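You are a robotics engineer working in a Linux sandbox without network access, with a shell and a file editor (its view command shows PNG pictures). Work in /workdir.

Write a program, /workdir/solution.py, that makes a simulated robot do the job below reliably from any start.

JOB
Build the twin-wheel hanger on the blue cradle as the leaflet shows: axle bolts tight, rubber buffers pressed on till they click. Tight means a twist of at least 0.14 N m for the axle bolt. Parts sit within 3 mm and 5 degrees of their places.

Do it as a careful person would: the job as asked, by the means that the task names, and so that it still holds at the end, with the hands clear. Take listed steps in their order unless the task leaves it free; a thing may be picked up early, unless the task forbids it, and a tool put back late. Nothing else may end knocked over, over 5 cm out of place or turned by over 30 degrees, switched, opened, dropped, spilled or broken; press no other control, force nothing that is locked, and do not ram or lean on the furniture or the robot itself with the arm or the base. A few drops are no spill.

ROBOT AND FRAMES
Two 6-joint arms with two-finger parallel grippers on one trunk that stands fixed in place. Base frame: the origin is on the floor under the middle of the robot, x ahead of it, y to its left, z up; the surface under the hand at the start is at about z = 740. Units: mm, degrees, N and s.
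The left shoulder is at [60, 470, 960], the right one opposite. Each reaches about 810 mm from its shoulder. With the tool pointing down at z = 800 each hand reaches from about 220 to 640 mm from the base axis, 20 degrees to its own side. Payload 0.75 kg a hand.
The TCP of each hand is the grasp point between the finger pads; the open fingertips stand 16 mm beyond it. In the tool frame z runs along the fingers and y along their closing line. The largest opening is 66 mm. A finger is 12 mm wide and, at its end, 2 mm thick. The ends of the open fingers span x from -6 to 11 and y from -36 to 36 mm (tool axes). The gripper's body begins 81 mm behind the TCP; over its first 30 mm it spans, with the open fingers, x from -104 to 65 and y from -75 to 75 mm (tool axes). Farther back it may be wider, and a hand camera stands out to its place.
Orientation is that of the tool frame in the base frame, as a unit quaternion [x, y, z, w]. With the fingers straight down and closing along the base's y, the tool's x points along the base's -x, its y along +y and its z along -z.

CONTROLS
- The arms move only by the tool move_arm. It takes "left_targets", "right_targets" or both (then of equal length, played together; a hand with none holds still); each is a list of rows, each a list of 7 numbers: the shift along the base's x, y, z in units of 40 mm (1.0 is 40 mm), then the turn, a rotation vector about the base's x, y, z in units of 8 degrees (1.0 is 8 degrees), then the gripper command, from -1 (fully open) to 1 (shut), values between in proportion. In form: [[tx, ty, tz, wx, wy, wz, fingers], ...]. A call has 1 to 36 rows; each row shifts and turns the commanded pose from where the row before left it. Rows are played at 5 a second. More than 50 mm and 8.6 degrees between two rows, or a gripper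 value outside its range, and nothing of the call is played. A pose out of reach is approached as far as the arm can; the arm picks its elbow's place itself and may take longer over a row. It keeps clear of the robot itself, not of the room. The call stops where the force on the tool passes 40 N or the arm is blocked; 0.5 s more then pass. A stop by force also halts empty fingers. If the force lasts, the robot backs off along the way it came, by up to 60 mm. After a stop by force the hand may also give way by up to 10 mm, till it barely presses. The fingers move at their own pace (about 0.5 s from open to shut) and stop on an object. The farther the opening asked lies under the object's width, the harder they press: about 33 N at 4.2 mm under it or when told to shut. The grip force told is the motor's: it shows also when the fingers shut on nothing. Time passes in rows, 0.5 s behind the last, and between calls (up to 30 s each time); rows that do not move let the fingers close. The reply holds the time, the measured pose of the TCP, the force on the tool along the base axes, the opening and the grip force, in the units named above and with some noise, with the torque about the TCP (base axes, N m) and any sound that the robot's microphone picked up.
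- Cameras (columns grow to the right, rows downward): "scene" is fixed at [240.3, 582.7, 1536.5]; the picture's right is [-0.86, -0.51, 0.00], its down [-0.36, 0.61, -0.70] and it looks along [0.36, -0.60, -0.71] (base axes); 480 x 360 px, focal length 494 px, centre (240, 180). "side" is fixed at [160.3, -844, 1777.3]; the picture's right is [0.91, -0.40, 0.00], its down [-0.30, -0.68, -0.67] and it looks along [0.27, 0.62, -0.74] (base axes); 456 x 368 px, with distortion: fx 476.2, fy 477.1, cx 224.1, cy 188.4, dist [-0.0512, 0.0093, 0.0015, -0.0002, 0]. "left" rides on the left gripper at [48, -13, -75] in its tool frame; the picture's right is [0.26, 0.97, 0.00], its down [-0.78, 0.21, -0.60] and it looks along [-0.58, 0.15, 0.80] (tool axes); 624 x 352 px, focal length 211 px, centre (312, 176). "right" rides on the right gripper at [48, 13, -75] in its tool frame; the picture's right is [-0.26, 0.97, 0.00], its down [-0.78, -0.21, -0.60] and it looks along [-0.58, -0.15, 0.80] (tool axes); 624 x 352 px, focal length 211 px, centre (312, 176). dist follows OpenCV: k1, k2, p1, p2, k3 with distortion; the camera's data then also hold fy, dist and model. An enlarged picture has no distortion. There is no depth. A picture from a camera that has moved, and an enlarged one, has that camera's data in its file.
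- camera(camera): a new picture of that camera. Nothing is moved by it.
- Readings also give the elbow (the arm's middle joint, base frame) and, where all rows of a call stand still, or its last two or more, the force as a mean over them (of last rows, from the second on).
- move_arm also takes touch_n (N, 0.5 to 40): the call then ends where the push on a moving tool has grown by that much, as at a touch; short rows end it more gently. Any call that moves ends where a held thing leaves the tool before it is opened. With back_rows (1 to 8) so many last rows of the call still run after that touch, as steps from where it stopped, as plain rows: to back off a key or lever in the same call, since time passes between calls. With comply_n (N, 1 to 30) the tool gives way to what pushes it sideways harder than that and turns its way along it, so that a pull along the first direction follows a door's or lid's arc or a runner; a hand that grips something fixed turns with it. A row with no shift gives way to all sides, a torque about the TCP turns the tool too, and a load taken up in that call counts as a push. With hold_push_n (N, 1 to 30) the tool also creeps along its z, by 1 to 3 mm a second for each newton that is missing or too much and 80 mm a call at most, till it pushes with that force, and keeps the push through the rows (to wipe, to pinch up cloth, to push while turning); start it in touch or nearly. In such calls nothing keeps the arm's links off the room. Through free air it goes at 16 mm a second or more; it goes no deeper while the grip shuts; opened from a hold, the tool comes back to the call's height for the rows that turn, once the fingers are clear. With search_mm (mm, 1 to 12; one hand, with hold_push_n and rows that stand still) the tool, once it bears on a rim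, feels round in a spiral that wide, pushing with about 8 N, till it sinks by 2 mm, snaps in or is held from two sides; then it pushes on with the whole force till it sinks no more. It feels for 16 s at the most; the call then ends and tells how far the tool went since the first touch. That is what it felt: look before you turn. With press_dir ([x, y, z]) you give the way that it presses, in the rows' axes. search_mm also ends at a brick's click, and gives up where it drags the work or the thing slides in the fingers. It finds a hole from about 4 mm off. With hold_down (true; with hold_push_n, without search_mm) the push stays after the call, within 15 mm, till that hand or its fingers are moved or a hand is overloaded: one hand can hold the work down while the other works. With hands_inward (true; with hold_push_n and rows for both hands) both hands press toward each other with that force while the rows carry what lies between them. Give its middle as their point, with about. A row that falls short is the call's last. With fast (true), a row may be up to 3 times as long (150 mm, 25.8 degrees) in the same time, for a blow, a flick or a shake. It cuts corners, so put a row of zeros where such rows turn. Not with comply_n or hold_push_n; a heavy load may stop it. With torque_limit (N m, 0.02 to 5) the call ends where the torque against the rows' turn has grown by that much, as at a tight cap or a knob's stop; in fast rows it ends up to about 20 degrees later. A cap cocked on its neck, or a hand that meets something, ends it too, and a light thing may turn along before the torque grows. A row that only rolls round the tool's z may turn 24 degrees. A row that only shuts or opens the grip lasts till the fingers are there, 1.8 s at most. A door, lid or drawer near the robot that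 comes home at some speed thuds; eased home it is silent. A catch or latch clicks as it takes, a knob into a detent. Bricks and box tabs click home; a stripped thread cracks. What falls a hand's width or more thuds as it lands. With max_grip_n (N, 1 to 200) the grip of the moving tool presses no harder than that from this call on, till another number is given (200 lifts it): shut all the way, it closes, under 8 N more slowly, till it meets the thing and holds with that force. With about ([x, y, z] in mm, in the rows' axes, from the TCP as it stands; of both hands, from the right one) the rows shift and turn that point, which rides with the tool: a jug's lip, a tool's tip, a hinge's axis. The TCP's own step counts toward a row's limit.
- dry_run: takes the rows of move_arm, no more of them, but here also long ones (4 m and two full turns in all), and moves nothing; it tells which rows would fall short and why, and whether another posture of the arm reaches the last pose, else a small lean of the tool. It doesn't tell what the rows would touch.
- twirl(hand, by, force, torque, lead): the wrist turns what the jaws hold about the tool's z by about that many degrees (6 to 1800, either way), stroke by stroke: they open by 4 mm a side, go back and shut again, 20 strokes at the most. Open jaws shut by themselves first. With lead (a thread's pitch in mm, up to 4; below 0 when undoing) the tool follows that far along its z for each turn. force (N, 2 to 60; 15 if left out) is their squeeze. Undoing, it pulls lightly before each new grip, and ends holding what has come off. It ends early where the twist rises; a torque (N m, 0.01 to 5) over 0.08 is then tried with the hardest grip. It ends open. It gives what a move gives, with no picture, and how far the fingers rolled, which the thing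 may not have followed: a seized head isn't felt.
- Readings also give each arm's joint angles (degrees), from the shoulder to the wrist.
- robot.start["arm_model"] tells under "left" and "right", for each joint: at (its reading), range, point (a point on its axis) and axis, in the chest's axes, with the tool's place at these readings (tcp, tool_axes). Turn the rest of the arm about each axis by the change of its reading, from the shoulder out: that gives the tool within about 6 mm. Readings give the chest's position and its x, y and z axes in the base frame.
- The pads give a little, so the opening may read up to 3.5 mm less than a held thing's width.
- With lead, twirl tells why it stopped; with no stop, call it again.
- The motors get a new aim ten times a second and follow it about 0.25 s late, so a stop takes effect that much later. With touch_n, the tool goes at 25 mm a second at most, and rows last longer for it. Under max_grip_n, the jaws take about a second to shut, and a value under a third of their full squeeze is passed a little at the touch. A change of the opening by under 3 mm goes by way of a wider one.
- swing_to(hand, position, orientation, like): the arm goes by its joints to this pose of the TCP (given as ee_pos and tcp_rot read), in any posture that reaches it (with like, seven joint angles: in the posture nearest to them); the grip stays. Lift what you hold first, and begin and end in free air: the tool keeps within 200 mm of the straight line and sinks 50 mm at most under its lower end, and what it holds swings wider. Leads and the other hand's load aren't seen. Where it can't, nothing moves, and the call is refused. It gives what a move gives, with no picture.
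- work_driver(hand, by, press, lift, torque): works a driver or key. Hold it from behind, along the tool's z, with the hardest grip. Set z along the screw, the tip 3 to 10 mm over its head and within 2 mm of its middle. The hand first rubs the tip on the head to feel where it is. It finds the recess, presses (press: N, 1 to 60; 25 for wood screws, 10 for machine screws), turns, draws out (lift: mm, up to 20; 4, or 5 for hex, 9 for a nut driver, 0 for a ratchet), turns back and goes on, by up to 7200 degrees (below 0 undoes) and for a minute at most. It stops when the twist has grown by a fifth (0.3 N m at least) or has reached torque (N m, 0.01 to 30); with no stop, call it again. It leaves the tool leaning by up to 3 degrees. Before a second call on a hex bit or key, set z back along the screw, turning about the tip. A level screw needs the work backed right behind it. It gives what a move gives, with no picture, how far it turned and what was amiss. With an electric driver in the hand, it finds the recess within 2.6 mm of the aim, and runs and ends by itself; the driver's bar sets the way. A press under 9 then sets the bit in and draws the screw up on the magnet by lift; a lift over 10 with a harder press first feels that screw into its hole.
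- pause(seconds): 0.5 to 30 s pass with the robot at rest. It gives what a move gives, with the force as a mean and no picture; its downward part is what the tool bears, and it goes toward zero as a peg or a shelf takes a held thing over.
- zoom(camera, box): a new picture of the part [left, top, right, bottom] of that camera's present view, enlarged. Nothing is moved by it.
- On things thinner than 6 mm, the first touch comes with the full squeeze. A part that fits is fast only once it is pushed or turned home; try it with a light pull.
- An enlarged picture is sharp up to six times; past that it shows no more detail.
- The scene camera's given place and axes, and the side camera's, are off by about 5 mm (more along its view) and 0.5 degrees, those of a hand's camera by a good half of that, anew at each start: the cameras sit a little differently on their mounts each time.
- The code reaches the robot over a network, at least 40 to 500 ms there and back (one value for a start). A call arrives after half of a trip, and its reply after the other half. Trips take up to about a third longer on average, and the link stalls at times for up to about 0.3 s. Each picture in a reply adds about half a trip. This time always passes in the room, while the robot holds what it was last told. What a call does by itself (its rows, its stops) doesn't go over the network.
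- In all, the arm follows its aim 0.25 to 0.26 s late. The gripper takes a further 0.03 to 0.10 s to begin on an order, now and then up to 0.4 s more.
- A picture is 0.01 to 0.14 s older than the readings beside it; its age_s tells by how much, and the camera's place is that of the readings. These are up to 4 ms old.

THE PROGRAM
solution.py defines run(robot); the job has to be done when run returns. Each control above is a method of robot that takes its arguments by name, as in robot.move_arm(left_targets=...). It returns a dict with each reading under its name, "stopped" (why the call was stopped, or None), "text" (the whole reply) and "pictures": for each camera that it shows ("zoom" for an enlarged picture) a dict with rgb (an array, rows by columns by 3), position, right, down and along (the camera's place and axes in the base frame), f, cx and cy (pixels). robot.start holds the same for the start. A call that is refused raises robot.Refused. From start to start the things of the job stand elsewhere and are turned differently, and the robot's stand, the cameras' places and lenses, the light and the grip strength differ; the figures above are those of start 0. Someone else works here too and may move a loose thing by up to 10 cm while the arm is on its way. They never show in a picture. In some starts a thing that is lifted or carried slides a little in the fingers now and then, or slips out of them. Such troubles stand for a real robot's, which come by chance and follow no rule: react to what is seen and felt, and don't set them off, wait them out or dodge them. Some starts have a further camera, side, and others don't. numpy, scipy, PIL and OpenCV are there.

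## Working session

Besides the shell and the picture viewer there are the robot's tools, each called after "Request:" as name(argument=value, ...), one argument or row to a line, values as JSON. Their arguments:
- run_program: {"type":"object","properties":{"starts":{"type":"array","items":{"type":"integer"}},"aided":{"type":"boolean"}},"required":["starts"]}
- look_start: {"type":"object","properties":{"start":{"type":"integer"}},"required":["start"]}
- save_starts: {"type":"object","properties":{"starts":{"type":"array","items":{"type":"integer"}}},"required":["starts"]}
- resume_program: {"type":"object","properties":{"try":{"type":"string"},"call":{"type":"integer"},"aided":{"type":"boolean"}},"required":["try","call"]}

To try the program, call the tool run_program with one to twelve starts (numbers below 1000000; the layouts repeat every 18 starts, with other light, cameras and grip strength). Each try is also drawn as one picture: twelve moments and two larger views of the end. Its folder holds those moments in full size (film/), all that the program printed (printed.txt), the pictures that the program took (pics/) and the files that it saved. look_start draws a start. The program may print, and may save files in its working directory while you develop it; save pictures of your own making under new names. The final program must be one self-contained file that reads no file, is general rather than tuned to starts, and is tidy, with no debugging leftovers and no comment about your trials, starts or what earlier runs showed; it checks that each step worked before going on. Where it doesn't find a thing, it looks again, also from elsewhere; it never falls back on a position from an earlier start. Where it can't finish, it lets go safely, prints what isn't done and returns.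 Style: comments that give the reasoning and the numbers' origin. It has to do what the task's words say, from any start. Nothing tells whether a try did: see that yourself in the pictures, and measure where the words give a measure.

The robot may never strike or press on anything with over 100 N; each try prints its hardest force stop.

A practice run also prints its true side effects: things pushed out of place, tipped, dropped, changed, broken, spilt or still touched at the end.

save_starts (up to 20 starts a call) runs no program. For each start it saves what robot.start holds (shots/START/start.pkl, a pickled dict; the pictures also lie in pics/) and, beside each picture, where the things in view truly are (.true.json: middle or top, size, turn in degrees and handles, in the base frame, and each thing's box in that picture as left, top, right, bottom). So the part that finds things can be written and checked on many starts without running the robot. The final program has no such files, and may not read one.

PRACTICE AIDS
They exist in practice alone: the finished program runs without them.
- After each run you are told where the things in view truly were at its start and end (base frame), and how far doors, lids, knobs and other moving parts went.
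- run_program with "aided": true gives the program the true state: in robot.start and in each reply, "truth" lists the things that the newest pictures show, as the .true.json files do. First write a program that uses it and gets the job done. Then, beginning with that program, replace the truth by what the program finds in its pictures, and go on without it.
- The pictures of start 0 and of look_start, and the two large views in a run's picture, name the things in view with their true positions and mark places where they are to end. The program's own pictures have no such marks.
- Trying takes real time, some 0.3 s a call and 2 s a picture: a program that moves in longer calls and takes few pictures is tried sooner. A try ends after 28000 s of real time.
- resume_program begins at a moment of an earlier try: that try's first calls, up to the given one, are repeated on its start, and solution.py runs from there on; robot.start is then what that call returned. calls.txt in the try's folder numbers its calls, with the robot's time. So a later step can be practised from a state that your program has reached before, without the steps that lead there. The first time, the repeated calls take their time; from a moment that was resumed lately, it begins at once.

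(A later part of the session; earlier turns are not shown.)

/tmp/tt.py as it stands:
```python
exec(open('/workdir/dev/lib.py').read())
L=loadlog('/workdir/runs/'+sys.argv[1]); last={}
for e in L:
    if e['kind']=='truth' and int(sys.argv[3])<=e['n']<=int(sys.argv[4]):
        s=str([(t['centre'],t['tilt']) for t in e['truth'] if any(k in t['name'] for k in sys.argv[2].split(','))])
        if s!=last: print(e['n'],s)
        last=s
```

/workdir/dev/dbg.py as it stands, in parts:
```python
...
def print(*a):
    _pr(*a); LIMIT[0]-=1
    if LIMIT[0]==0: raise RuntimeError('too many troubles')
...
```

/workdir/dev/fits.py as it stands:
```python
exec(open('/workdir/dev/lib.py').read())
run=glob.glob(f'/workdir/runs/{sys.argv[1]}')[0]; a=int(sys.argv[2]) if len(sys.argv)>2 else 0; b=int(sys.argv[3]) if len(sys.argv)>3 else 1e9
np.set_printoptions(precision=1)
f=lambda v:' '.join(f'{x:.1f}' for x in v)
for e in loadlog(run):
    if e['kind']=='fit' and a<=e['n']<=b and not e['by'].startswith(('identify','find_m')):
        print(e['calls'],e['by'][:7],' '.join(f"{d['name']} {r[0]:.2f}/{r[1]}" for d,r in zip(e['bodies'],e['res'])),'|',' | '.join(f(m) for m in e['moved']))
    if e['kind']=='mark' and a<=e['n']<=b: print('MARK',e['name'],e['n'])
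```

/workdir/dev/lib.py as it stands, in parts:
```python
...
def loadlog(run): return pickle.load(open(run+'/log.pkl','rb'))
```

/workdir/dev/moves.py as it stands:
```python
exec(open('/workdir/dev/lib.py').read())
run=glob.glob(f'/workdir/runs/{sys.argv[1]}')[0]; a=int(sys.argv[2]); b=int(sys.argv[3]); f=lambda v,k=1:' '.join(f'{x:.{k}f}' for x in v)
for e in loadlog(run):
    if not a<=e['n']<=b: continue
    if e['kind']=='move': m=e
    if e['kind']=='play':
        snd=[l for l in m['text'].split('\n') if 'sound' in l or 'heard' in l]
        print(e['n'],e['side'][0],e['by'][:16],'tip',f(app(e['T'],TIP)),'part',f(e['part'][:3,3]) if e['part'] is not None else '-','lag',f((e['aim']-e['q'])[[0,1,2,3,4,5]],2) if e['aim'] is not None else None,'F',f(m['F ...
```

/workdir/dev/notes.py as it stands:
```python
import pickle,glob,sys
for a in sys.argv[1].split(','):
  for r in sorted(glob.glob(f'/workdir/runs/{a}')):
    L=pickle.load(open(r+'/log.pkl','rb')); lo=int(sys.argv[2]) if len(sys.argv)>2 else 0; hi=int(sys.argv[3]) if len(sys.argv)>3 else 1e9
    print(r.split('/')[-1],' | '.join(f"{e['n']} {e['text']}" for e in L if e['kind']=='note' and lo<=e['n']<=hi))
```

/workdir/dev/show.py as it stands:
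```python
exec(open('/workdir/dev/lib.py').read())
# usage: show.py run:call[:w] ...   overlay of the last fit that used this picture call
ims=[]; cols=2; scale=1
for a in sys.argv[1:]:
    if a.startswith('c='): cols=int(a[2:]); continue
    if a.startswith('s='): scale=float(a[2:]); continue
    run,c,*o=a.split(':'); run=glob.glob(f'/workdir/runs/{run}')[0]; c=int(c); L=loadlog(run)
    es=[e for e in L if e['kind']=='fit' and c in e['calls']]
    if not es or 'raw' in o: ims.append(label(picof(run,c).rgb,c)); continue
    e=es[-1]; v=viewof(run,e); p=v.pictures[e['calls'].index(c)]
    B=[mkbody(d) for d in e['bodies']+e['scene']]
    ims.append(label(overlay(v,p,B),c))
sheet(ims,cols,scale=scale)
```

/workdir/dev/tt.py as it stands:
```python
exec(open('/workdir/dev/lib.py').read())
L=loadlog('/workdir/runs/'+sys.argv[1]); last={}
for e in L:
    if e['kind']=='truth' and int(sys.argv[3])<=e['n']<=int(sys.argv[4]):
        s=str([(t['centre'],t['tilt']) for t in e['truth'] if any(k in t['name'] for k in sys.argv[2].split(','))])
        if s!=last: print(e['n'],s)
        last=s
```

View /workdir/runs/029_start189/film.png

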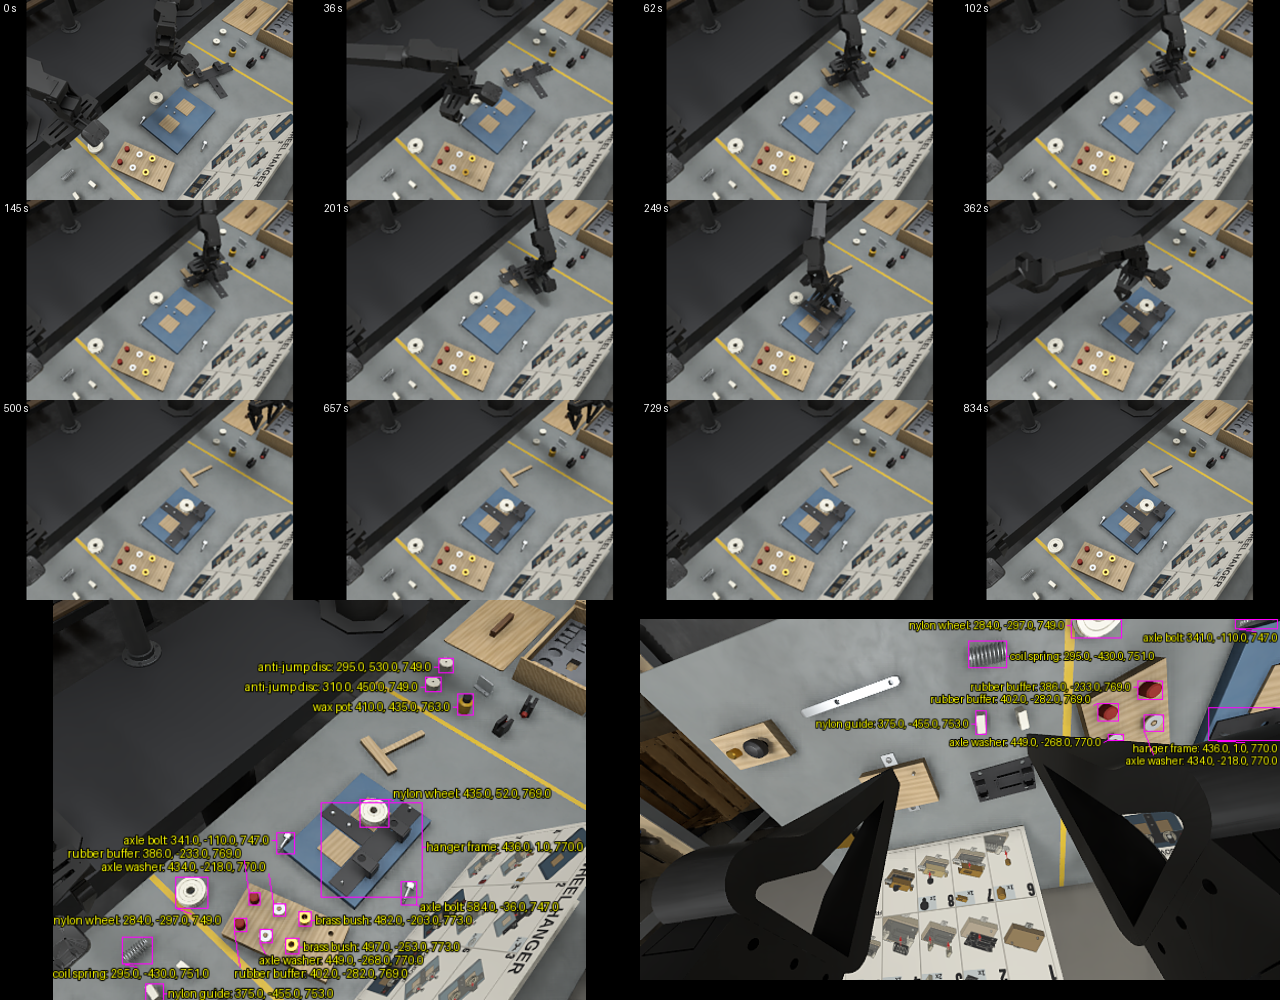

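```bash
cd /workdir && cat > /tmp/m1.py <<'E'
exec(open('/workdir/dev/lib.py').read())
L=loadlog('/workdir/runs/'+sys.argv[1])
for e in L:
    if e['kind']=='move' and int(sys.argv[2])<=e['n']<=int(sys.argv[3]): print(e['n'],e['text'][:330].replace('\n',' | '))
    if e['kind']=='play' and int(sys.argv[2])<=e['n']<=int(sys.argv[3]): print('   ',e['by'],'q',e['q'],'aim',e['aim'])
E
cp /tmp/m1.py dev/m1.py; python3 dev/m1.py 029_start189 317 320; grep -E "^ *(317|320) " runs/029_start189/calls.txt | cut -c1-300;  python3 dev/notes.py '029_start193' | tr '|' '\n' | head -40; python3 dev/m1.py 029_start193 278 280
```

```text
317 time: 431.4 | left_ee_pos: [313.4, 469.0, 1001.7] | left_tcp_rot: [0.01, 1.0, 0.011, 0.0] | left_wrist_force: [1.3, 0.1, 0.7] | left_moment: [0.01, -0.03, -0.02] | left_gripper_width: 66.0 | left_finger_force: 0.1 | left_joint angles: [1.3, -18.8, 0.0, 120.7, -1.3, 78.1, 0.4] | left_elbow: [20.2, 471.1, 1263.0] | right_ee_pos: [278.2, -293.9, 793
    follow<travel q [ 49.09  28.46 113.99 -15.31  70.1  -13.14] aim [ 49.27  27.91 113.71 -15.44  70.6  -13.3 ]
320 time: 434.1 | left_ee_pos: [313.2, 469.1, 1001.6] | left_tcp_rot: [0.01, 1.0, 0.011, 0.0] | left_wrist_force: [1.3, -0.1, -0.4] | left_moment: [-0.01, -0.03, 0.0] | left_gripper_width: 66.0 | left_finger_force: 0.1 | left_joint angles: [1.2, -18.8, 0.0, 120.7, -1.3, 78.1, 0.4] | left_elbow: [20.2, 471.1, 1263.0] | right_ee_pos: [210.9, -351.6, 84
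    follow<travel q [ 42.69  10.37 130.94  -4.62  71.91  -3.52] aim [ 16.27  21.62 126.37  37.8   56.89  36.23]
317 431.4 s move_arm
320 434.1 s move_arm
029_start193 30 frame [-93.5 269.9  -4.6] [  0.5   1.7 120.4] [ 43.3 191.1  -4. ] 
 33 shift -24 0 0 
 33 wheel l (-5, (1, 180)) 0.5 
 50 frame [-80.  251.1  -5.3] [  3.    5.6 120.6] [ 56.2 172.1  -5. ] 
 53 lift l 15 
 77 hold [-0.6  0.2 -3.6  0.3 -1.1  0.2] 
 77 frame [-83.9 257.9   1.9] [  4.    5.8 121.2] [ 52.9 179.5   1.2] 
 88 frame [-25.5  52.6   4. ] [0. 0. 0.] [-25.5  52.6   4. ] 
 88 wheel l (-35, (1, 180)) 3.4 
 136 left 1.7 
 141 frame [ 0.4  0.5 -0.1] [-0.1 -0.  -0.1] [ 0.4  0.6 -0.2] 
 151 wheel l (-25, 'top') 1.9  
 167 DROP wheel [361.9  27.6 859.5] 
 169 !! slide in the left wheel: dropped on purpose 
 246 wheel r (-40, 'top') 6.4  
 279 !! slide in the left wheel: the right arm was stopped in row 7 (right hand): the force on the tool passed its limit at 47 N (the readings are from after the stop); the commanded pose is now the measured one 
 346 wheel l (-25, 'top') 1.7  
 370 wheel off [ 0.8 -0.6  0.2] 
 427 !! slide in the right wheel: no wheel is to be found 
 489 !! slide in the right wheel: no wheel is to be found 
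 554 !! slide in the right wheel: no wheel is to be found 
 620 !! slide in the right wheel: no wheel is to be found 
 681 !! slide in the right wheel: no wheel is to be found 
 743 !! slide in the right wheel: no wheel is to be found 
 805 !! slide in the right wheel: no wheel is to be found 
 814 !! Not done: slide in the right wheel; put in the left bush; put in the right bush; lay on the left washer; lay on the right washer; put in the left bolt; tighten the left bolt; put in the right bolt; tighten the right bolt; press on the left buffer; press on the right buffer
278 time: 463.4 | left_ee_pos: [317.7, 486.6, 1003.6] | left_tcp_rot: [-0.005, 1.0, -0.013, 0.006] | left_wrist_force: [0.4, -0.2, 0.8] | left_moment: [0.01, 0.02, -0.03] | left_gripper_width: 66.0 | left_finger_force: 0.0 | left_joint angles: [-4.9, -18.3, 0.0, 119.8, 1.6, 77.9, -4.7] | left_elbow: [23.1, 466.8, 1264.2] | right_ee_pos: [497.1, 45.2,
    follow<place_wheel q [  51.61   57.76   59.05  -14.98   26.02 -157.24] aim [  48.14   61.91   48.73   -9.9    27.75 -166.08]
279 time: 465.4 | left_ee_pos: [317.7, 486.6, 1003.5] | left_tcp_rot: [-0.005, 1.0, -0.013, 0.006] | left_wrist_force: [-0.3, 0.4, 1.0] | left_mean force: [0.59, 0.0, 0.29] | left_moment: [0.0, 0.0, 0.01] | left_gripper_width: 66.0 | left_finger_force: 0.1 | left_joint angles: [-4.9, -18.3, 0.0, 119.9, 1.6, 77.9, -4.7] | left_elbow: [23.1, 466.8, 126
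    set_fingers<let_go q [  51.63   57.74   59.15  -14.86   25.77 -157.55] aim [  48.14   61.91   48.73   -9.9    27.75 -166.08]
```

```bash
cd /workdir && python3 dev/moves.py 029_start193 262 281 | cut -c1-200; python3 dev/tt.py 029_start193 wheel,hanger 262 283;  python3 dev/fits.py 029_start193 262 281 | cut -c1-120; python3 - <<'E'
exec(open('/workdir/dev/lib.py').read())
L=loadlog('/workdir/runs/029_start189')
print([e['text'][-700:] for e in L if e['kind']=='move' and e['n']==320][0])
E
```

```text
263 r follow<bring tip 496.6 38.5 781.1 part 489.8 32.8 772.0 lag 0.25 -0.75 -0.35 -0.04 -0.47 0.02 F -1 -1 0 Mz 0.01 w 55.2 
266 r nudge<bring tip 496.3 39.2 779.0 part 489.5 33.5 769.8 lag 0.26 -0.52 -0.60 0.45 0.13 -0.37 F -0 0 0 Mz -0.03 w 55.2 
267 r nudge<bring tip 493.9 39.0 773.5 part 487.0 33.3 764.4 lag 0.27 -0.40 -0.79 -0.62 0.29 0.47 F -0 -0 0 Mz -0.01 w 55.2 
268 r nudge<settle tip 495.1 37.4 770.3 part 488.3 31.6 761.2 lag 0.20 -0.69 -0.60 0.56 -0.05 -0.46 F 0 -2 0 Mz 0.02 w 55.2 
269 r nudge<settle tip 495.1 37.5 770.2 part 488.3 31.7 761.1 lag 0.21 -0.72 -0.56 0.50 -0.38 -0.41 F -0 -2 2 Mz -0.01 w 55.2 
270 r nudge<settle tip 494.2 39.1 770.6 part 487.4 33.3 761.4 lag 0.23 -0.69 -0.67 -0.44 -0.17 0.30 F 1 -1 1 Mz 0.0 w 55.2 
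271 r nudge<settle tip 495.5 39.4 771.3 part 488.8 33.6 762.1 lag 0.24 -0.72 -0.68 -0.12 0.13 -0.06 F 0 0 1 Mz 0.01 w 55.2 
272 r nudge<lower tip 495.7 38.8 770.8 part 489.1 32.9 761.6 lag 0.26 -0.63 -0.70 0.05 0.18 0.10 F -0 -0 -0 Mz -0.01 w 55.2 
273 r nudge<lower tip 495.5 38.5 770.3 part 488.9 32.6 761.2 lag 0.24 -0.54 -0.57 0.05 -0.16 0.06 F 0 0 1 Mz 0.01 w 55.2 
274 r nudge<lower tip 495.6 38.8 770.3 part 489.0 32.9 761.1 lag 0.23 -0.42 -0.58 0.23 -0.16 0.00 F -0 -1 2 Mz 0.0 w 55.2 
275 r nudge<lower tip 495.7 39.0 770.3 part 489.1 33.1 761.1 lag 0.29 -0.31 -0.50 -0.22 -0.18 0.61 F -1 -3 4 Mz 0.03 w 55.2 
276 r nudge<lower tip 495.9 39.9 770.2 part 489.3 34.0 760.9 lag 0.23 -0.32 -0.35 0.23 -0.03 0.01 F 1 -0 2 Mz 0.03 w 55.2 
277 r nudge<lower tip 496.1 40.4 770.1 part 489.5 34.6 760.7 lag 0.24 -0.28 -0.43 0.57 0.69 -0.32 F 0 -1 6 Mz 0.03 w 55.2 
278 r follow<place_whe tip 503.8 41.8 769.4 part 496.8 36.0 760.4 lag -3.47 4.15 -10.32 5.08 1.72 -8.84 F -6 -6 6 Mz -0.37 w 55.2 stopped in row 7 (right hand): the force on the tool passed its limit 
279 r set_fingers<let_ tip 503.4 42.5 769.6 part - lag -3.49 4.17 -10.42 4.96 1.98 -8.53 F -0 1 1 Mz -0.04 w 66.0 
281 l set_fingers<let_ tip 315.3 471.3 983.3 part - lag -0.22 -0.11 -0.88 -0.11 -0.16 0.03 F -1 1 -1 Mz -0.07 w 66.0 
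262 [([487.0, 1.0, 770.0], 0), ([377.0, -31.0, 757.0], 161), ([489.0, 50.0, 804.0], 1)]
263 [([487.0, 1.0, 770.0], 0), ([377.0, -31.0, 757.0], 161), ([489.0, 51.0, 781.0], 0)]
266 [([487.0, 1.0, 770.0], 0), ([377.0, -31.0, 757.0], 161), ([488.0, 51.0, 778.0], 0)]
267 [([487.0, 1.0, 770.0], 0), ([377.0, -31.0, 757.0], 161), ([486.0, 51.0, 773.0], 1)]
268 [([487.0, 1.0, 770.0], 0), ([377.0, -31.0, 757.0], 161), ([487.0, 49.0, 770.0], 1)]
270 [([487.0, 1.0, 770.0], 0), ([377.0, -31.0, 757.0], 161), ([487.0, 51.0, 770.0], 0)]
271 [([487.0, 1.0, 770.0], 0), ([377.0, -31.0, 757.0], 161), ([488.0, 51.0, 771.0], 0)]
272 [([487.0, 1.0, 770.0], 0), ([377.0, -31.0, 757.0], 161), ([488.0, 51.0, 770.0], 1)]
276 [([487.0, 1.0, 770.0], 0), ([377.0, -31.0, 757.0], 161), ([488.0, 52.0, 770.0], 1)]
278 [([487.0, 1.0, 770.0], 0), ([377.0, -31.0, 757.0], 161), ([496.0, 54.0, 769.0], 0)]
[261, 262] sight cradle 0.97/197 frame 0.87/278 | 3.6 1.3 0.2 0.1 0.3 -0.1 | 0.1 0.2 -0.0 -0.0 -0.0 -0.0
[261, 262] measure wheel 0.94/242 | -0.1 -0.2 -0.0 0.0 0.0 0.2
[264, 265] sight cradle 0.96/211 frame 0.90/374 | 1.7 1.0 0.5 0.3 0.4 0.1 | 0.0 -0.0 0.0 -0.0 -0.0 0.0
[264, 265] measure wheel 0.94/250 | -0.1 -0.0 -0.0 0.1 0.1 0.1
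ft_joint angles: [1.2, -18.8, 0.0, 120.7, -1.3, 78.1, 0.4]
left_elbow: [20.2, 471.1, 1263.0]
right_ee_pos: [210.9, -351.6, 843.5]
right_tcp_rot: [-0.397, 0.872, -0.127, -0.258]
right_wrist_force: [1.4, 1.6, -1.1]
right_moment: [0.02, 0.0, 0.04]
right_gripper_width: 66.0
right_finger_force: 0.2
right_joint angles: [42.6, 10.4, 0.0, 130.9, -4.6, 72.0, -3.6]
right_elbow: [142.9, -394.1, 1244.0]
right hand out of reach, approached as far as the arm can: row 7 (row 7: the arm would meet the robot's body; short by 11.0 mm and 3.0 degrees)
right joints allow a turn about the tool's z of: [0.0, -170.0]
chest position: [0.0, -0.1, 960.0]
chest axes: [[1.0, 0.0, 0.0], [0.0, 1.0, 0.0], [0.0, 0.0, 1.0]]
```

```bash
cd /workdir && for s in 111 191 184 185 196; do python3 dev/notes.py "029_start$s" | tr '|' '\n' | grep -E "frame|shift|wheel . \(-?[0-9]+, \(|lift|left [0-9-]|hold" | cut -c1-110 | head -32; done
```

```text
029_start111 34 frame [-26.3 310.   -3.4] [ 0.7  0.6 72. ] [ 36.3 223.5  -3.3] 
 38 frame [-26.3 311.6  -4.5] [ 0.1  0.3 72. ] [ 36.6 225.   -4.2] 
 41 frame [-26.5 311.3  -4.5] [-0.   0.2 72.1] [ 36.4 224.7  -4.2] 
 44 frame [-26.2 311.6  -4.6] [-0.1  0.2 72. ] [ 36.7 225.   -4.3] 
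 47 frame [-26.6 311.3  -4.6] [-0.   0.1 72.1] [ 36.4 224.6  -4.5] 
 50 frame [-26.3 311.4  -4.9] [-0.1  0.2 72.1] [ 36.6 224.8  -4.6] 
 53 lift l 15 
 76 hold [-0.5  0.1 -3.  -0.1 -0.6 -0.1] 
 76 frame [-28.8 322.9   1. ] [ 1.1  1.2 73.1] [ 35.4 235.9   1.5] 
 86 !! put the frame on its pins: the frame does not get onto its pins 
 91 frame [-28.3  54.7   4. ] [0. 0. 0.] [-28.3  54.7   4. ] 
 91 wheel r (-30, (-1, 180)) 2.7 
 147 left 1.2 
 152 frame [ 0.1 -1.4 -0.3] [ 0.1  0.  -0.7] [ 0.1 -0.2 -0.3] 
029_start191 45 frame [-114.8  236.    -4.5] [  -0.5   -0.3 -108.3] [  4.7 322.3  -5.3] 
 48 frame [-114.8  239.4   -4.9] [  -0.1   -0.5 -108.1] [  4.6 325.8  -5.3] 
 52 shift -18 0 15 
 52 wheel l (-5, (-1, 0)) 0.4 
 67 frame [-101.6  254.7   -4.8] [  0.   -0.  -93.3] [ -5.4 345.6  -4.8] 
 71 frame [-101.5  256.2   -4.8] [  0.   -0.1 -93.3] [ -5.3 347.   -4.9] 
 75 frame [-101.2  255.2   -4.5] [  0.1  -0.1 -93.3] [ -5.  346.1  -4.5] 
 79 lift l 25 
 103 hold [-0.2  0.  -1.2  0.6 -0.7  0.2] 
 103 frame [-105.3  252.8    5.6] [ -0.1   0.6 -92.8] [ -9.9 343.8   6.1] 
 116 frame [-27.   52.7   4. ] [0. 0. 0.] [-27.   52.7   4. ] 
 116 wheel r (-30, (-1, 180)) 2.9 
 155 left -0.0 
 160 !! put the frame on its pins: the frame does not get onto its pins 
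 165 frame [ 0.5 -0.6 -0.3] [ 0.2  0.  -0.1] [ 0.5 -0.5 -0.3] 
029_start184 29 frame [ 19.5 245.8  -4.3] [-0.5  0.2 18.2] [ 24.  217.3  -3.9] 
 33 shift -6 6 15 
 33 wheel l (-10, (-1, 180)) 0.9 
 49 frame [  6.1 262.6  -5. ] [-0.2  0.3 33.8] [ 21.5 211.9  -4.4] 
 53 shift -18 18 0 
 53 wheel l (-10, (-1, 180)) 0.8 
 69 frame [-19.  271.7  -4. ] [-4.9 -2.7 33.9] [ -2.4 219.8  -5.8] 
 72 lift l 15 
 96 !! put the frame on its pins: the left arm was stopped in row 1 (left hand): the held thing left the tool;
 114 frame [-13.3 276.1  -5.9] [-0.4  0.1 34.6] [  2.8 224.4  -5.6] 
 117 frame [-12.6 276.2  -4.8] [-0.5  0.1 34.5] [  3.5 224.4  -4.4] 
 121 lift l 15 
 146 hold [-1.6 -0.1 -2.3 -1.1 -0.7 -0.2] 
 146 frame [-11.6 282.4   4.5] [ 0.3  0.6 34.7] [  4.5 230.6   5.2] 
 158 frame [-27.   52.5   4. ] [0. 0. 0.] [-27.   52.5   4. ] 
 158 wheel l (-25, (1, 180)) 1.7 
 199 left 2.2 
 204 frame [ 0.6 -0.3 -0.2] [-0.1 -0.  -0.5] [ 0.6  0.5 -0.2] 
029_start185 53 frame [-198.4  244.1  -10.5] [ -7.9   0.6 141.9] [-34.6 187.7  -1.1] 
 56 lift l 15 
 80 hold [-0.6 -0.2 -2.5 -1.  -0.9 -0.1] 
 80 frame [-205.4  248.9    1.2] [ -8.1  -0.  141.8] [-41.6 192.4  10.5] 
 92 frame [-28.1  54.    4. ] [0. 0. 0.] [-28.1  54.    4. ] 
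 92 wheel l (-25, (1, 180)) 1.8 
 130 left 1.8 
 135 frame [ 0.5 -2.2  0. ] [-0.  -0.2 -1.4] [ 0.6  0.1 -0.2] 
029_start196 36 frame [-96.4 277.4  -8. ] [ 1.5  5.5 75.7] [-28.9 188.7  -2.9] 
 39 lift l 20 
 62 hold [-0.1 -0.  -2.  -0.  -0.6 -0. ] 
 62 frame [-97.4 284.7   0.4] [ 2.2  5.9 76.6] [-28.7 195.8   5.3] 
 73 frame [-26.9  53.2   4. ] [0. 0. 0.] [-26.9  53.2   4. ] 
 73 wheel r (-30, (-1, 180)) 2.6 
 113 left -0.4 
 118 frame [-0.3 -0.8 -0.4] [ 0.2 -0.1 -0.3] [-0.3 -0.3 -0.5] 
```

```bash
cd /workdir && python3 dev/notes.py "029_start185" 900 1100 | tr '|' '\n'; python3 dev/moves.py 029_start185 940 1005 | cut -c1-170 | tail -42; python3 dev/tt.py 029_start185 buffer 940 1005 | cut -c1-120
```

```text
029_start185 903 stands bolt 0.65 [ 0.2 -0.4  0.3] 
 903 buffer r (-15, 'top') 5.6 stage 
 929 buffer l (-20, 'top') 1.0  
 942 !! press on the left buffer: the left arm was stopped in row 3 (left hand): the held thing left the tool; the commanded pose is now the measured one 
 950 buffer l (-20, 'top') 0.9  
 972 buffer False 20 [ 2.1 -0.2 -7.3] 
 983 buffer off [0.1 0.2 0.2] 
 983 yaw 0.1313235717791039 
 983 buffer r (-25, 'top') 1.4  
 990 !! press on the right buffer: the buffer is not where it was expected 
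 999 buffer r (-25, 'top') 1.5  
 1038 buffer True 20 [ 0.2  0.6 -0.6] 
 1043 buffer off [ 0.1 -0.1 -0.3] 
 1043 yaw 0.2757205080078427 
 1045 !! The hanger is built.
947 r set_fingers<let_ tip 317.1 -471.3 984.2 part - lag 0.02 -0.19 -1.08 0.07 0.10 -0.05 F -1 0 -0 Mz 0.0 w 40.0 
948 l follow<travel tip 419.2 110.3 987.8 part - lag -0.20 -1.81 -0.77 0.11 -0.21 0.56 F -0 0 -2 Mz 0.05 w 65.6 
951 l follow<travel tip 542.9 164.5 808.5 part - lag 0.17 -0.14 -0.59 0.00 -0.04 -0.53 F 0 -0 1 Mz -0.03 w 65.6 
954 l follow<descend tip 541.0 161.9 779.0 part - lag -0.30 -0.29 -0.70 0.05 0.15 -0.05 F 0 -1 2 Mz -0.04 w 32.0 
955 l nudge<settle tip 540.5 162.3 776.6 part - lag -0.31 -0.56 -0.64 0.21 -0.09 -0.16 F -3 2 0 Mz 0.03 w 32.0 
956 l nudge<settle tip 540.2 162.7 775.1 part - lag -0.30 -0.77 -0.53 0.23 -0.58 -0.15 F -3 2 -0 Mz 0.0 w 32.0 
957 l nudge<settle tip 545.6 159.7 781.0 part - lag -0.28 -0.75 -0.74 0.09 -0.14 0.01 F -2 3 1 Mz -0.03 w 32.0 
958 l nudge<lower tip 543.9 160.6 779.3 part - lag -0.29 -0.71 -0.61 0.05 -0.00 0.02 F -4 3 1 Mz 0.02 w 32.0 
959 l nudge<lower tip 542.2 161.5 776.5 part - lag -0.29 -0.69 -0.70 0.07 0.06 0.11 F -3 3 0 Mz -0.01 w 32.0 
960 l nudge<lower tip 542.1 161.8 775.0 part - lag -0.30 -0.74 -0.62 0.06 -0.23 -0.03 F -3 2 -0 Mz -0.03 w 32.0 
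961 l nudge<lower tip 542.2 161.6 774.6 part - lag -0.29 -0.75 -0.55 0.05 -0.26 -0.02 F -3 3 -0 Mz 0.03 w 32.0 
962 l nudge<lower tip 542.2 161.5 774.6 part - lag -0.28 -0.70 -0.52 0.06 -0.28 -0.01 F -2 2 1 Mz 0.01 w 32.0 
963 l nudge<lower tip 542.7 160.6 774.7 part - lag -0.20 -0.70 -0.38 0.00 -0.19 0.10 F -0 0 0 Mz 0.04 w 32.0 
964 l nudge<lower tip 541.8 161.1 774.2 part - lag -0.22 -0.56 -0.58 0.22 0.21 0.05 F -2 0 1 Mz 0.06 w 32.0 
965 l nudge<lower tip 541.7 161.2 773.9 part - lag -0.21 -0.57 -0.49 0.35 0.08 -0.18 F -1 1 1 Mz 0.05 w 32.0 
966 l set_fingers<pick tip 542.8 163.2 773.7 part - lag -0.25 -0.58 -0.50 -0.23 0.06 0.04 F 1 1 2 Mz -0.04 w 17.3 
967 l follow<place_buf tip 543.6 162.8 772.7 part 545.8 165.5 765.3 lag -0.33 0.34 -0.09 0.02 -0.24 -0.18 F -3 2 10 Mz -0.02 w 17.3 
968 l follow<place_buf tip 543.5 163.0 772.1 part 545.7 165.8 764.7 lag -0.34 0.66 -0.03 0.04 -0.50 -0.20 F -3 2 12 Mz -0.04 w 17.3 
969 l follow<place_buf tip 544.0 163.0 770.0 part 546.2 165.8 762.6 lag -0.34 0.94 -0.08 -0.02 0.06 -0.01 F -1 3 14 Mz -0.04 w 17.3 
970 l follow<place_buf tip 544.7 163.3 763.7 part 546.8 166.1 756.4 lag -0.31 0.79 0.05 -0.21 0.59 -0.14 F -0 2 12 Mz 0.03 w 17.3 
971 l follow<place_buf tip 544.8 163.6 760.3 part 547.0 166.4 752.9 lag -0.38 1.09 0.67 0.04 0.06 -0.01 F 2 -1 16 Mz 0.02 w 17.3 
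972 l follow<place_buf tip 545.0 163.6 760.0 part 547.2 166.4 752.7 lag -0.31 2.09 0.48 -0.13 0.28 -0.03 F -2 1 25 Mz -0.06 w 17.3 
973 l relax<place_buff tip 544.9 163.4 760.4 part 547.1 166.2 753.1 lag 0.01 -1.19 -0.65 -0.01 -0.19 0.25 F -3 1 4 Mz -0.01 w 17.3 
974 l nudge<settle tip 542.5 164.3 760.9 part 544.6 167.1 753.6 lag 0.41 -1.77 -0.55 0.06 0.36 -0.02 F 4 -5 0 Mz -0.04 w 17.0 
975 l nudge<settle tip 542.3 164.5 761.0 part 544.4 167.3 753.7 lag 0.50 -1.72 -0.52 0.10 0.46 -0.09 F 5 -4 0 Mz 0.0 w 17.0 
976 l nudge<settle tip 542.2 164.6 761.0 part 544.3 167.4 753.7 lag 0.59 -1.69 -0.47 0.14 0.51 -0.17 F 4 -4 -1 Mz 0.02 w 17.0 
977 l nudge<settle tip 541.0 165.5 760.9 part 543.1 168.4 753.5 lag 0.67 -1.59 -0.59 0.19 0.37 -0.00 F 3 -4 -0 Mz 0.0 w 17.0 
978 l nudge<settle tip 540.7 165.7 761.0 part 542.8 168.5 753.6 lag 0.73 -1.62 -0.48 0.30 -0.24 0.01 F 0 -2 0 Mz 0.02 w 17.0 
979 l nudge<settle tip 542.1 165.8 761.1 part 544.2 168.6 753.7 lag 0.72 -1.57 -0.61 0.36 -0.06 -0.07 F 1 -2 -0 Mz -0.02 w 17.0 
980 l set_fingers<let_ tip 545.8 169.9 761.9 part - lag 0.27 -1.48 -0.63 0.07 0.11 0.03 F 1 -0 -1 Mz 0.0 w 29.1 
981 l follow<rise tip 546.0 170.2 793.8 part - lag 0.26 -2.20 -1.27 0.01 0.46 -0.35 F 1 -0 -2 Mz 0.01 w 29.1 
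984 l follow<travel tip 316.8 468.2 985.8 part - lag 0.62 -0.63 -0.44 0.01 0.08 0.71 F 1 -1 0 Mz 0.02 w 29.1 
985 r follow<travel tip 477.3 -212.2 799.1 part - lag 0.19 -0.49 -0.46 -0.06 0.21 0.27 F -1 -1 -0 Mz 0.01 w 65.9 
988 r follow<step_back tip 466.8 -224.0 821.2 part - lag -0.25 -1.82 -0.20 -0.07 0.20 0.07 F 2 3 -0 Mz -0.03 w 65.9 
992 l set_fingers<let_ tip 316.4 468.7 985.2 part - lag -0.07 0.02 -0.88 0.11 0.04 -0.09 F -1 1 -0 Mz -0.01 w 41.0 
994 r set_fingers<let_ tip 466.1 -225.1 821.6 part - lag -0.00 -0.98 -0.83 0.05 0.37 -0.06 F -1 -1 1 Mz 0.0 w 65.9 
995 r follow<rise tip 465.4 -224.4 856.3 part - lag -0.08 -2.09 -0.80 -0.10 -0.01 -0.35 F -1 0 -1 Mz -0.03 w 65.9 
996 r follow<travel tip 420.2 -171.2 984.5 part - lag 0.37 -1.63 -0.24 0.16 -0.01 0.51 F 3 3 1 Mz 0.06 w 65.9 
1000 r follow<travel tip 464.9 -162.4 799.1 part - lag -0.41 -0.63 -0.45 0.34 0.24 -0.27 F -1 -0 -0 Mz 0.0 w 65.9 
1003 r follow<descend tip 469.5 -161.8 775.3 part - lag -0.35 -0.73 -0.14 0.12 0.07 0.12 F 1 0 1 Mz 0.01 w 32.3 
1004 r nudge<settle tip 469.2 -162.4 774.0 part - lag -0.40 -0.83 -0.00 -0.02 0.00 -0.15 F 0 0 1 Mz -0.01 w 32.3 
1005 r nudge<lower tip 469.4 -163.5 773.1 part - lag -0.32 -0.66 -0.09 -0.02 -0.06 -0.19 F 1 1 0 Mz -0.05 w 32.3 
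940 [([536.0, 153.0, 815.0], 1), ([469.0, -222.0, 769.0], 0)]
942 [([536.0, 151.0, 777.0], 26), ([469.0, -222.0, 769.0], 0)]
967 [([536.0, 151.0, 776.0], 26), ([469.0, -222.0, 769.0], 0)]
968 [([536.0, 151.0, 775.0], 26), ([469.0, -222.0, 769.0], 0)]
969 [([537.0, 151.0, 775.0], 24), ([469.0, -222.0, 769.0], 0)]
970 [([537.0, 153.0, 774.0], 13), ([469.0, -222.0, 769.0], 0)]
971 [([537.0, 153.0, 771.0], 8), ([469.0, -222.0, 769.0], 0)]
973 [([538.0, 153.0, 771.0], 8), ([469.0, -222.0, 769.0], 0)]
974 [([535.0, 155.0, 772.0], 8), ([469.0, -222.0, 769.0], 0)]
976 [([535.0, 155.0, 772.0], 7), ([469.0, -222.0, 769.0], 0)]
977 [([534.0, 156.0, 772.0], 7), ([469.0, -222.0, 769.0], 0)]
979 [([535.0, 156.0, 772.0], 7), ([469.0, -222.0, 769.0], 0)]
980 [([535.0, 156.0, 771.0], 0), ([469.0, -222.0, 769.0], 0)]
985 [([535.0, 156.0, 771.0], 0), ([463.0, -177.0, 769.0], 0)]
```

```bash
cd /workdir && cat src/c_vision.py | sed -n 95,247p; python3 dev/fits.py 029_start111 292 295 | cut -c1-120; python3 dev/show.py 029_start111:294 029_start111:294:raw 029_start196:297 029_start191:340 c=2
```

```text
        C = view.camera(picture)
        eye = C[:3, 3]
        X, D, index = body.outline(eye, float(np.clip(spacing * norm(body.p - eye) / picture.f, 0.5, 6)))
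        Xc = app(inv(C), X)
        uv = picture.project(Xc)
        keep = (Xc[:, 2] > 15) & picture.shows(uv, 3, body.held)
        X, D, Xc, uv, index = X[keep], D[keep], Xc[keep], uv[keep], index[keep]
        run = unit(picture.project(Xc + 0.1 * D @ C[:3, :3]) - uv)
        normal = np.c_[-run[:, 1], run[:, 0]]
        # A ray just inside and one just outside the edge tell if it is hidden, and what lies behind it.
        distance = norm(Xc, axis=1)
        side = normal * (0.15 * picture.f / distance)[:, None]
        fingers = [Body(f.name, f.shapes, f.hiding, view.T @ f.T) for f in view.fingers if body.held]
        depth, material = cast([body] + [b for b in scene if b is not body] + fingers, eye,
                               picture.rays(np.r_[uv - side, uv + side]) @ C[:3, :3].T)
        (inside, outside), (inner, outer) = depth.reshape(2, -1), material.reshape(2, -1)
        own = np.array([s.material for s in body.shapes])[index]
        creases = np.array([getattr(s, 'creases', False) for s in body.shapes])[index]
        keep = (np.minimum(inside, outside) > distance - 1.5) & (inner == own) & ((outer != own) | creases)
        self.X, self.uv, self.normal, self.index = X[keep], uv[keep], normal[keep], index[keep]
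        self.local = app(inv(body.T), self.X)
        self.contrast = CONTRAST[own[keep], outer[keep]]

    def __len__(self):
        return len(self.X)

    def profile(self, reach):
        """Strength of an edge of the expected kind at each pixel step across the outline, and the brightness there."""
        steps = np.arange(-reach - 1, reach + 2.0)
        uv = self.uv[:, None] + steps[:, None] * self.normal[:, None]
        run = np.c_[self.normal[:, 1], -self.normal[:, 0]][:, None]
        values = sum(self.picture.sample(self.picture.tones, uv + k * run) for k in (-1.3, 0, 1.3)) / 3
        slope = (values[:, 2:] - values[:, :-2]) / 2
        strength = np.where(self.contrast.any(1)[:, None], (slope * self.contrast[:, None]).sum(2), abs(slope[..., 0]))
        return np.maximum(strength, 0) * self.picture.shows(uv[:, 1:-1], 1, self.body.held), np.exp(values[:, 1:-1, 0])

    def peaks(self, reach):
        """The edges in each profile: their places to a fraction of a pixel, and how clear each is. The place
        is taken from the plain brightness, as its logarithm pulls a blurred edge toward the darker side."""
        strength, brightness = self.profile(reach)
        slope, strength = strength * brightness, strength[:, 1:-1]
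        left, mid, right = slope[:, :-2], slope[:, 1:-1], slope[:, 2:]
        is_peak = (mid > left) & (mid >= right) & (strength > FAINT)
        place = np.arange(1 - reach, reach) + 0.5 * (left - right) / np.minimum(left - 2 * mid + right, -1e-9) * is_peak
        return place, is_peak * strength / (strength + CLEAR)

    def jacobian(self, freedom):
        """Pixels across the outline for a standard deviation of each of the freedom's six moves."""
        sign = sum(1 if thing is self.body else -1 if thing is self.view else 0 for thing in freedom.things)
        if sign == 0:
            return np.zeros((len(self), 6))
        C = self.view.camera(self.picture)
        Xc = app(inv(C), self.X)
        g = np.c_[self.normal, -(self.normal * Xc[:, :2]).sum(1) / Xc[:, 2]] * self.picture.f / Xc[:, 2:] @ C[:3, :3].T
        F = freedom.frame
        return sign * np.c_[g @ F[:3, :3], np.cross(self.X - F[:3, 3], g) @ F[:3, :3] * RAD] @ freedom.root


class Freedom:
    """Bodies or views that may move as one, by 3 shifts and 3 turns in a frame's axes. Sigma gives six
    standard deviations or their covariance; after a fit, doubt is the covariance that is left."""

    def __init__(self, things, sigma, frame=None):
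        self.things = things if isinstance(things, list) else [things]
        self.doubt = np.diag(np.maximum(sigma, 1e-4) ** 2) if np.ndim(sigma) == 1 else sigma
        self.root = np.linalg.cholesky(self.doubt)
        self.frame = pose(self.things[0].p) if frame is None else frame.copy()
        self.steps = np.zeros(6)        # how far it has moved, in standard deviations

    @property
    def moved(self):
        return self.root @ self.steps

    def move(self, steps):
        step = self.root @ steps
        shift = self.frame[:3, :3] @ step[:3]
        motion = pose(shift) @ about(self.frame[:3, 3], rot(self.frame[:3, :3] @ step[3:]))
        for thing in self.things:
            thing.T = motion @ thing.T
        self.frame[:3, 3] += shift
        self.steps = self.steps + steps


def stacked(edges, freedoms):
    return np.vstack([np.hstack([e.jacobian(f) for f in freedoms]) for e in edges])


def search(edges, freedoms, reach):
    """Cross-entropy search for the move that lays the most outline on edges, far from the first guess."""
    moved = np.concatenate([f.steps for f in freedoms])
    J = stacked(edges, freedoms)
    strength = np.vstack([e.profile(reach)[0] for e in edges])
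    thin = slice(None, None, len(J) // 300 + 1)
    J, strength = J[thin].astype(np.float32), strength[thin]
    strength = np.pad(strength ** 2 / (strength ** 2 + CLEAR ** 2), ((0, 0), (1, 1))).astype(np.float32)
    rng, rows = np.random.default_rng(0), np.arange(len(J))
    draws = rng.normal(size=(3000, len(moved))) - moved
    draws[0] = 0
    for slack in np.geomspace(max(reach / 8, 1.5), 1.0, 7):
        width = 2 * int(slack / 2) + 1
        wide = cv2.GaussianBlur(cv2.dilate(strength, np.ones((1, width))), (2 * int(2 * slack) + 1, 1), slack * 0.7)
        columns = np.clip(np.rint(draws.astype(np.float32) @ J.T) + reach + 1, 0, 2 * reach + 2).astype(int)
        score = wide[rows, columns].mean(1) - 0.003 * ((draws + moved) ** 2).sum(1)
        best = draws[np.argsort(-score)[:30]]
        # New draws round the best ones, scattered so that the outline moves by about the slack.
        scatter = np.linalg.cholesky(np.linalg.inv(J.T @ J / len(J) / (0.6 * slack) ** 2 + 6 * np.eye(len(moved))))
        draws = np.r_[best, best[rng.integers(0, 30, 900)] + rng.normal(size=(900, len(moved))) @ scatter.T]
    for i, f in enumerate(freedoms):
        f.move(best[0, 6 * i:6 * i + 6])


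def fit(views, bodies, freedoms, scene=(), coarse=True):
    """Moves the freedoms till the bodies' outlines lie on the pictures' edges.

    Returns, for each body, the share of its visible outline that was found and the number of points."""
    views = views if isinstance(views, list) else [views]
    scene = list(dict.fromkeys([*bodies, *scene]))

    def outlines():
        found = [Edges(v, p, b, scene) for v in views for p in v.pictures for b in bodies]
        return [e for e in found if len(e)]

    for scale in (2.5, 0.8) if coarse else ():
        edges = outlines()
        if edges:
            spread = norm(stacked(edges, freedoms), axis=1)
            search(edges, freedoms, int(np.clip(scale * np.percentile(spread, 80), 5, 90)))
    result = {b: (0.0, 0) for b in bodies}
    for gate in (5.0, 3.0, 2.0):
        edges = outlines()
        if not edges:
            break
        J = stacked(edges, freedoms)
        place, clear = map(np.vstack, zip(*(e.peaks(8) for e in edges)))
        moved = np.concatenate([f.steps for f in freedoms])
        step, rows = np.zeros(len(moved)), np.arange(len(J))
        for _ in range(6):
            miss = place - (J @ step)[:, None]
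            weight = clear * np.maximum(1 - (miss / gate) ** 2, 0) ** 2
            pick = weight.argmax(1)
            # Neighbouring points share their errors, so each counts as if it were 1.5 pixels unsure.
            w = weight[rows, pick] / 1.5 ** 2
            H = J.T @ (J * w[:, None]) + np.eye(len(moved))
            step = np.linalg.solve(H, J.T @ (w * place[rows, pick]) - moved)
        for i, f in enumerate(freedoms):
            own = slice(6 * i, 6 * i + 6)
            f.move(step[own])
            f.doubt = f.root @ np.linalg.inv(H)[own, own] @ f.root.T
        good = (abs(miss[rows, pick]) < 1.3) & (clear[rows, pick] > 0.25)
        owner = np.concatenate([np.full(len(e), bodies.index(e.body)) for e in edges])
        result = {b: (float(good[owner == i].sum() / max((owner == i).sum(), 1)), int((owner == i).sum()))
                  for i, b in enumerate(bodies)}
    return result
[293, 294] sight cradle 1.00/263 frame 0.89/252 | 0.4 0.7 -0.0 -0.0 0.2 0.1 | -0.2 0.2 -0.0 0.0 -0.0 0.7
[293, 294] find_st bush 0.50/108 | 0.2 -0.3 2.1 0.1 0.0 0.0 | -0.0 0.1 -0.1 0.0 0.0 0.0
[293, 294] find_st bush 0.73/107 | 0.3 -0.7 -1.6 0.7 0.6 0.0 | -0.1 0.1 0.1 0.0 -0.0 0.0
[293, 294] find_st bush 0.39/111 | 0.2 -0.8 -2.2 2.6 1.7 -0.0 | -0.1 0.2 0.1 0.0 -0.0 0.0
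[293, 294] find_st bush 0.33/115 | 0.2 -0.3 -1.1 4.7 2.4 -0.0 | -0.1 0.1 0.1 0.0 -0.0 0.0
```

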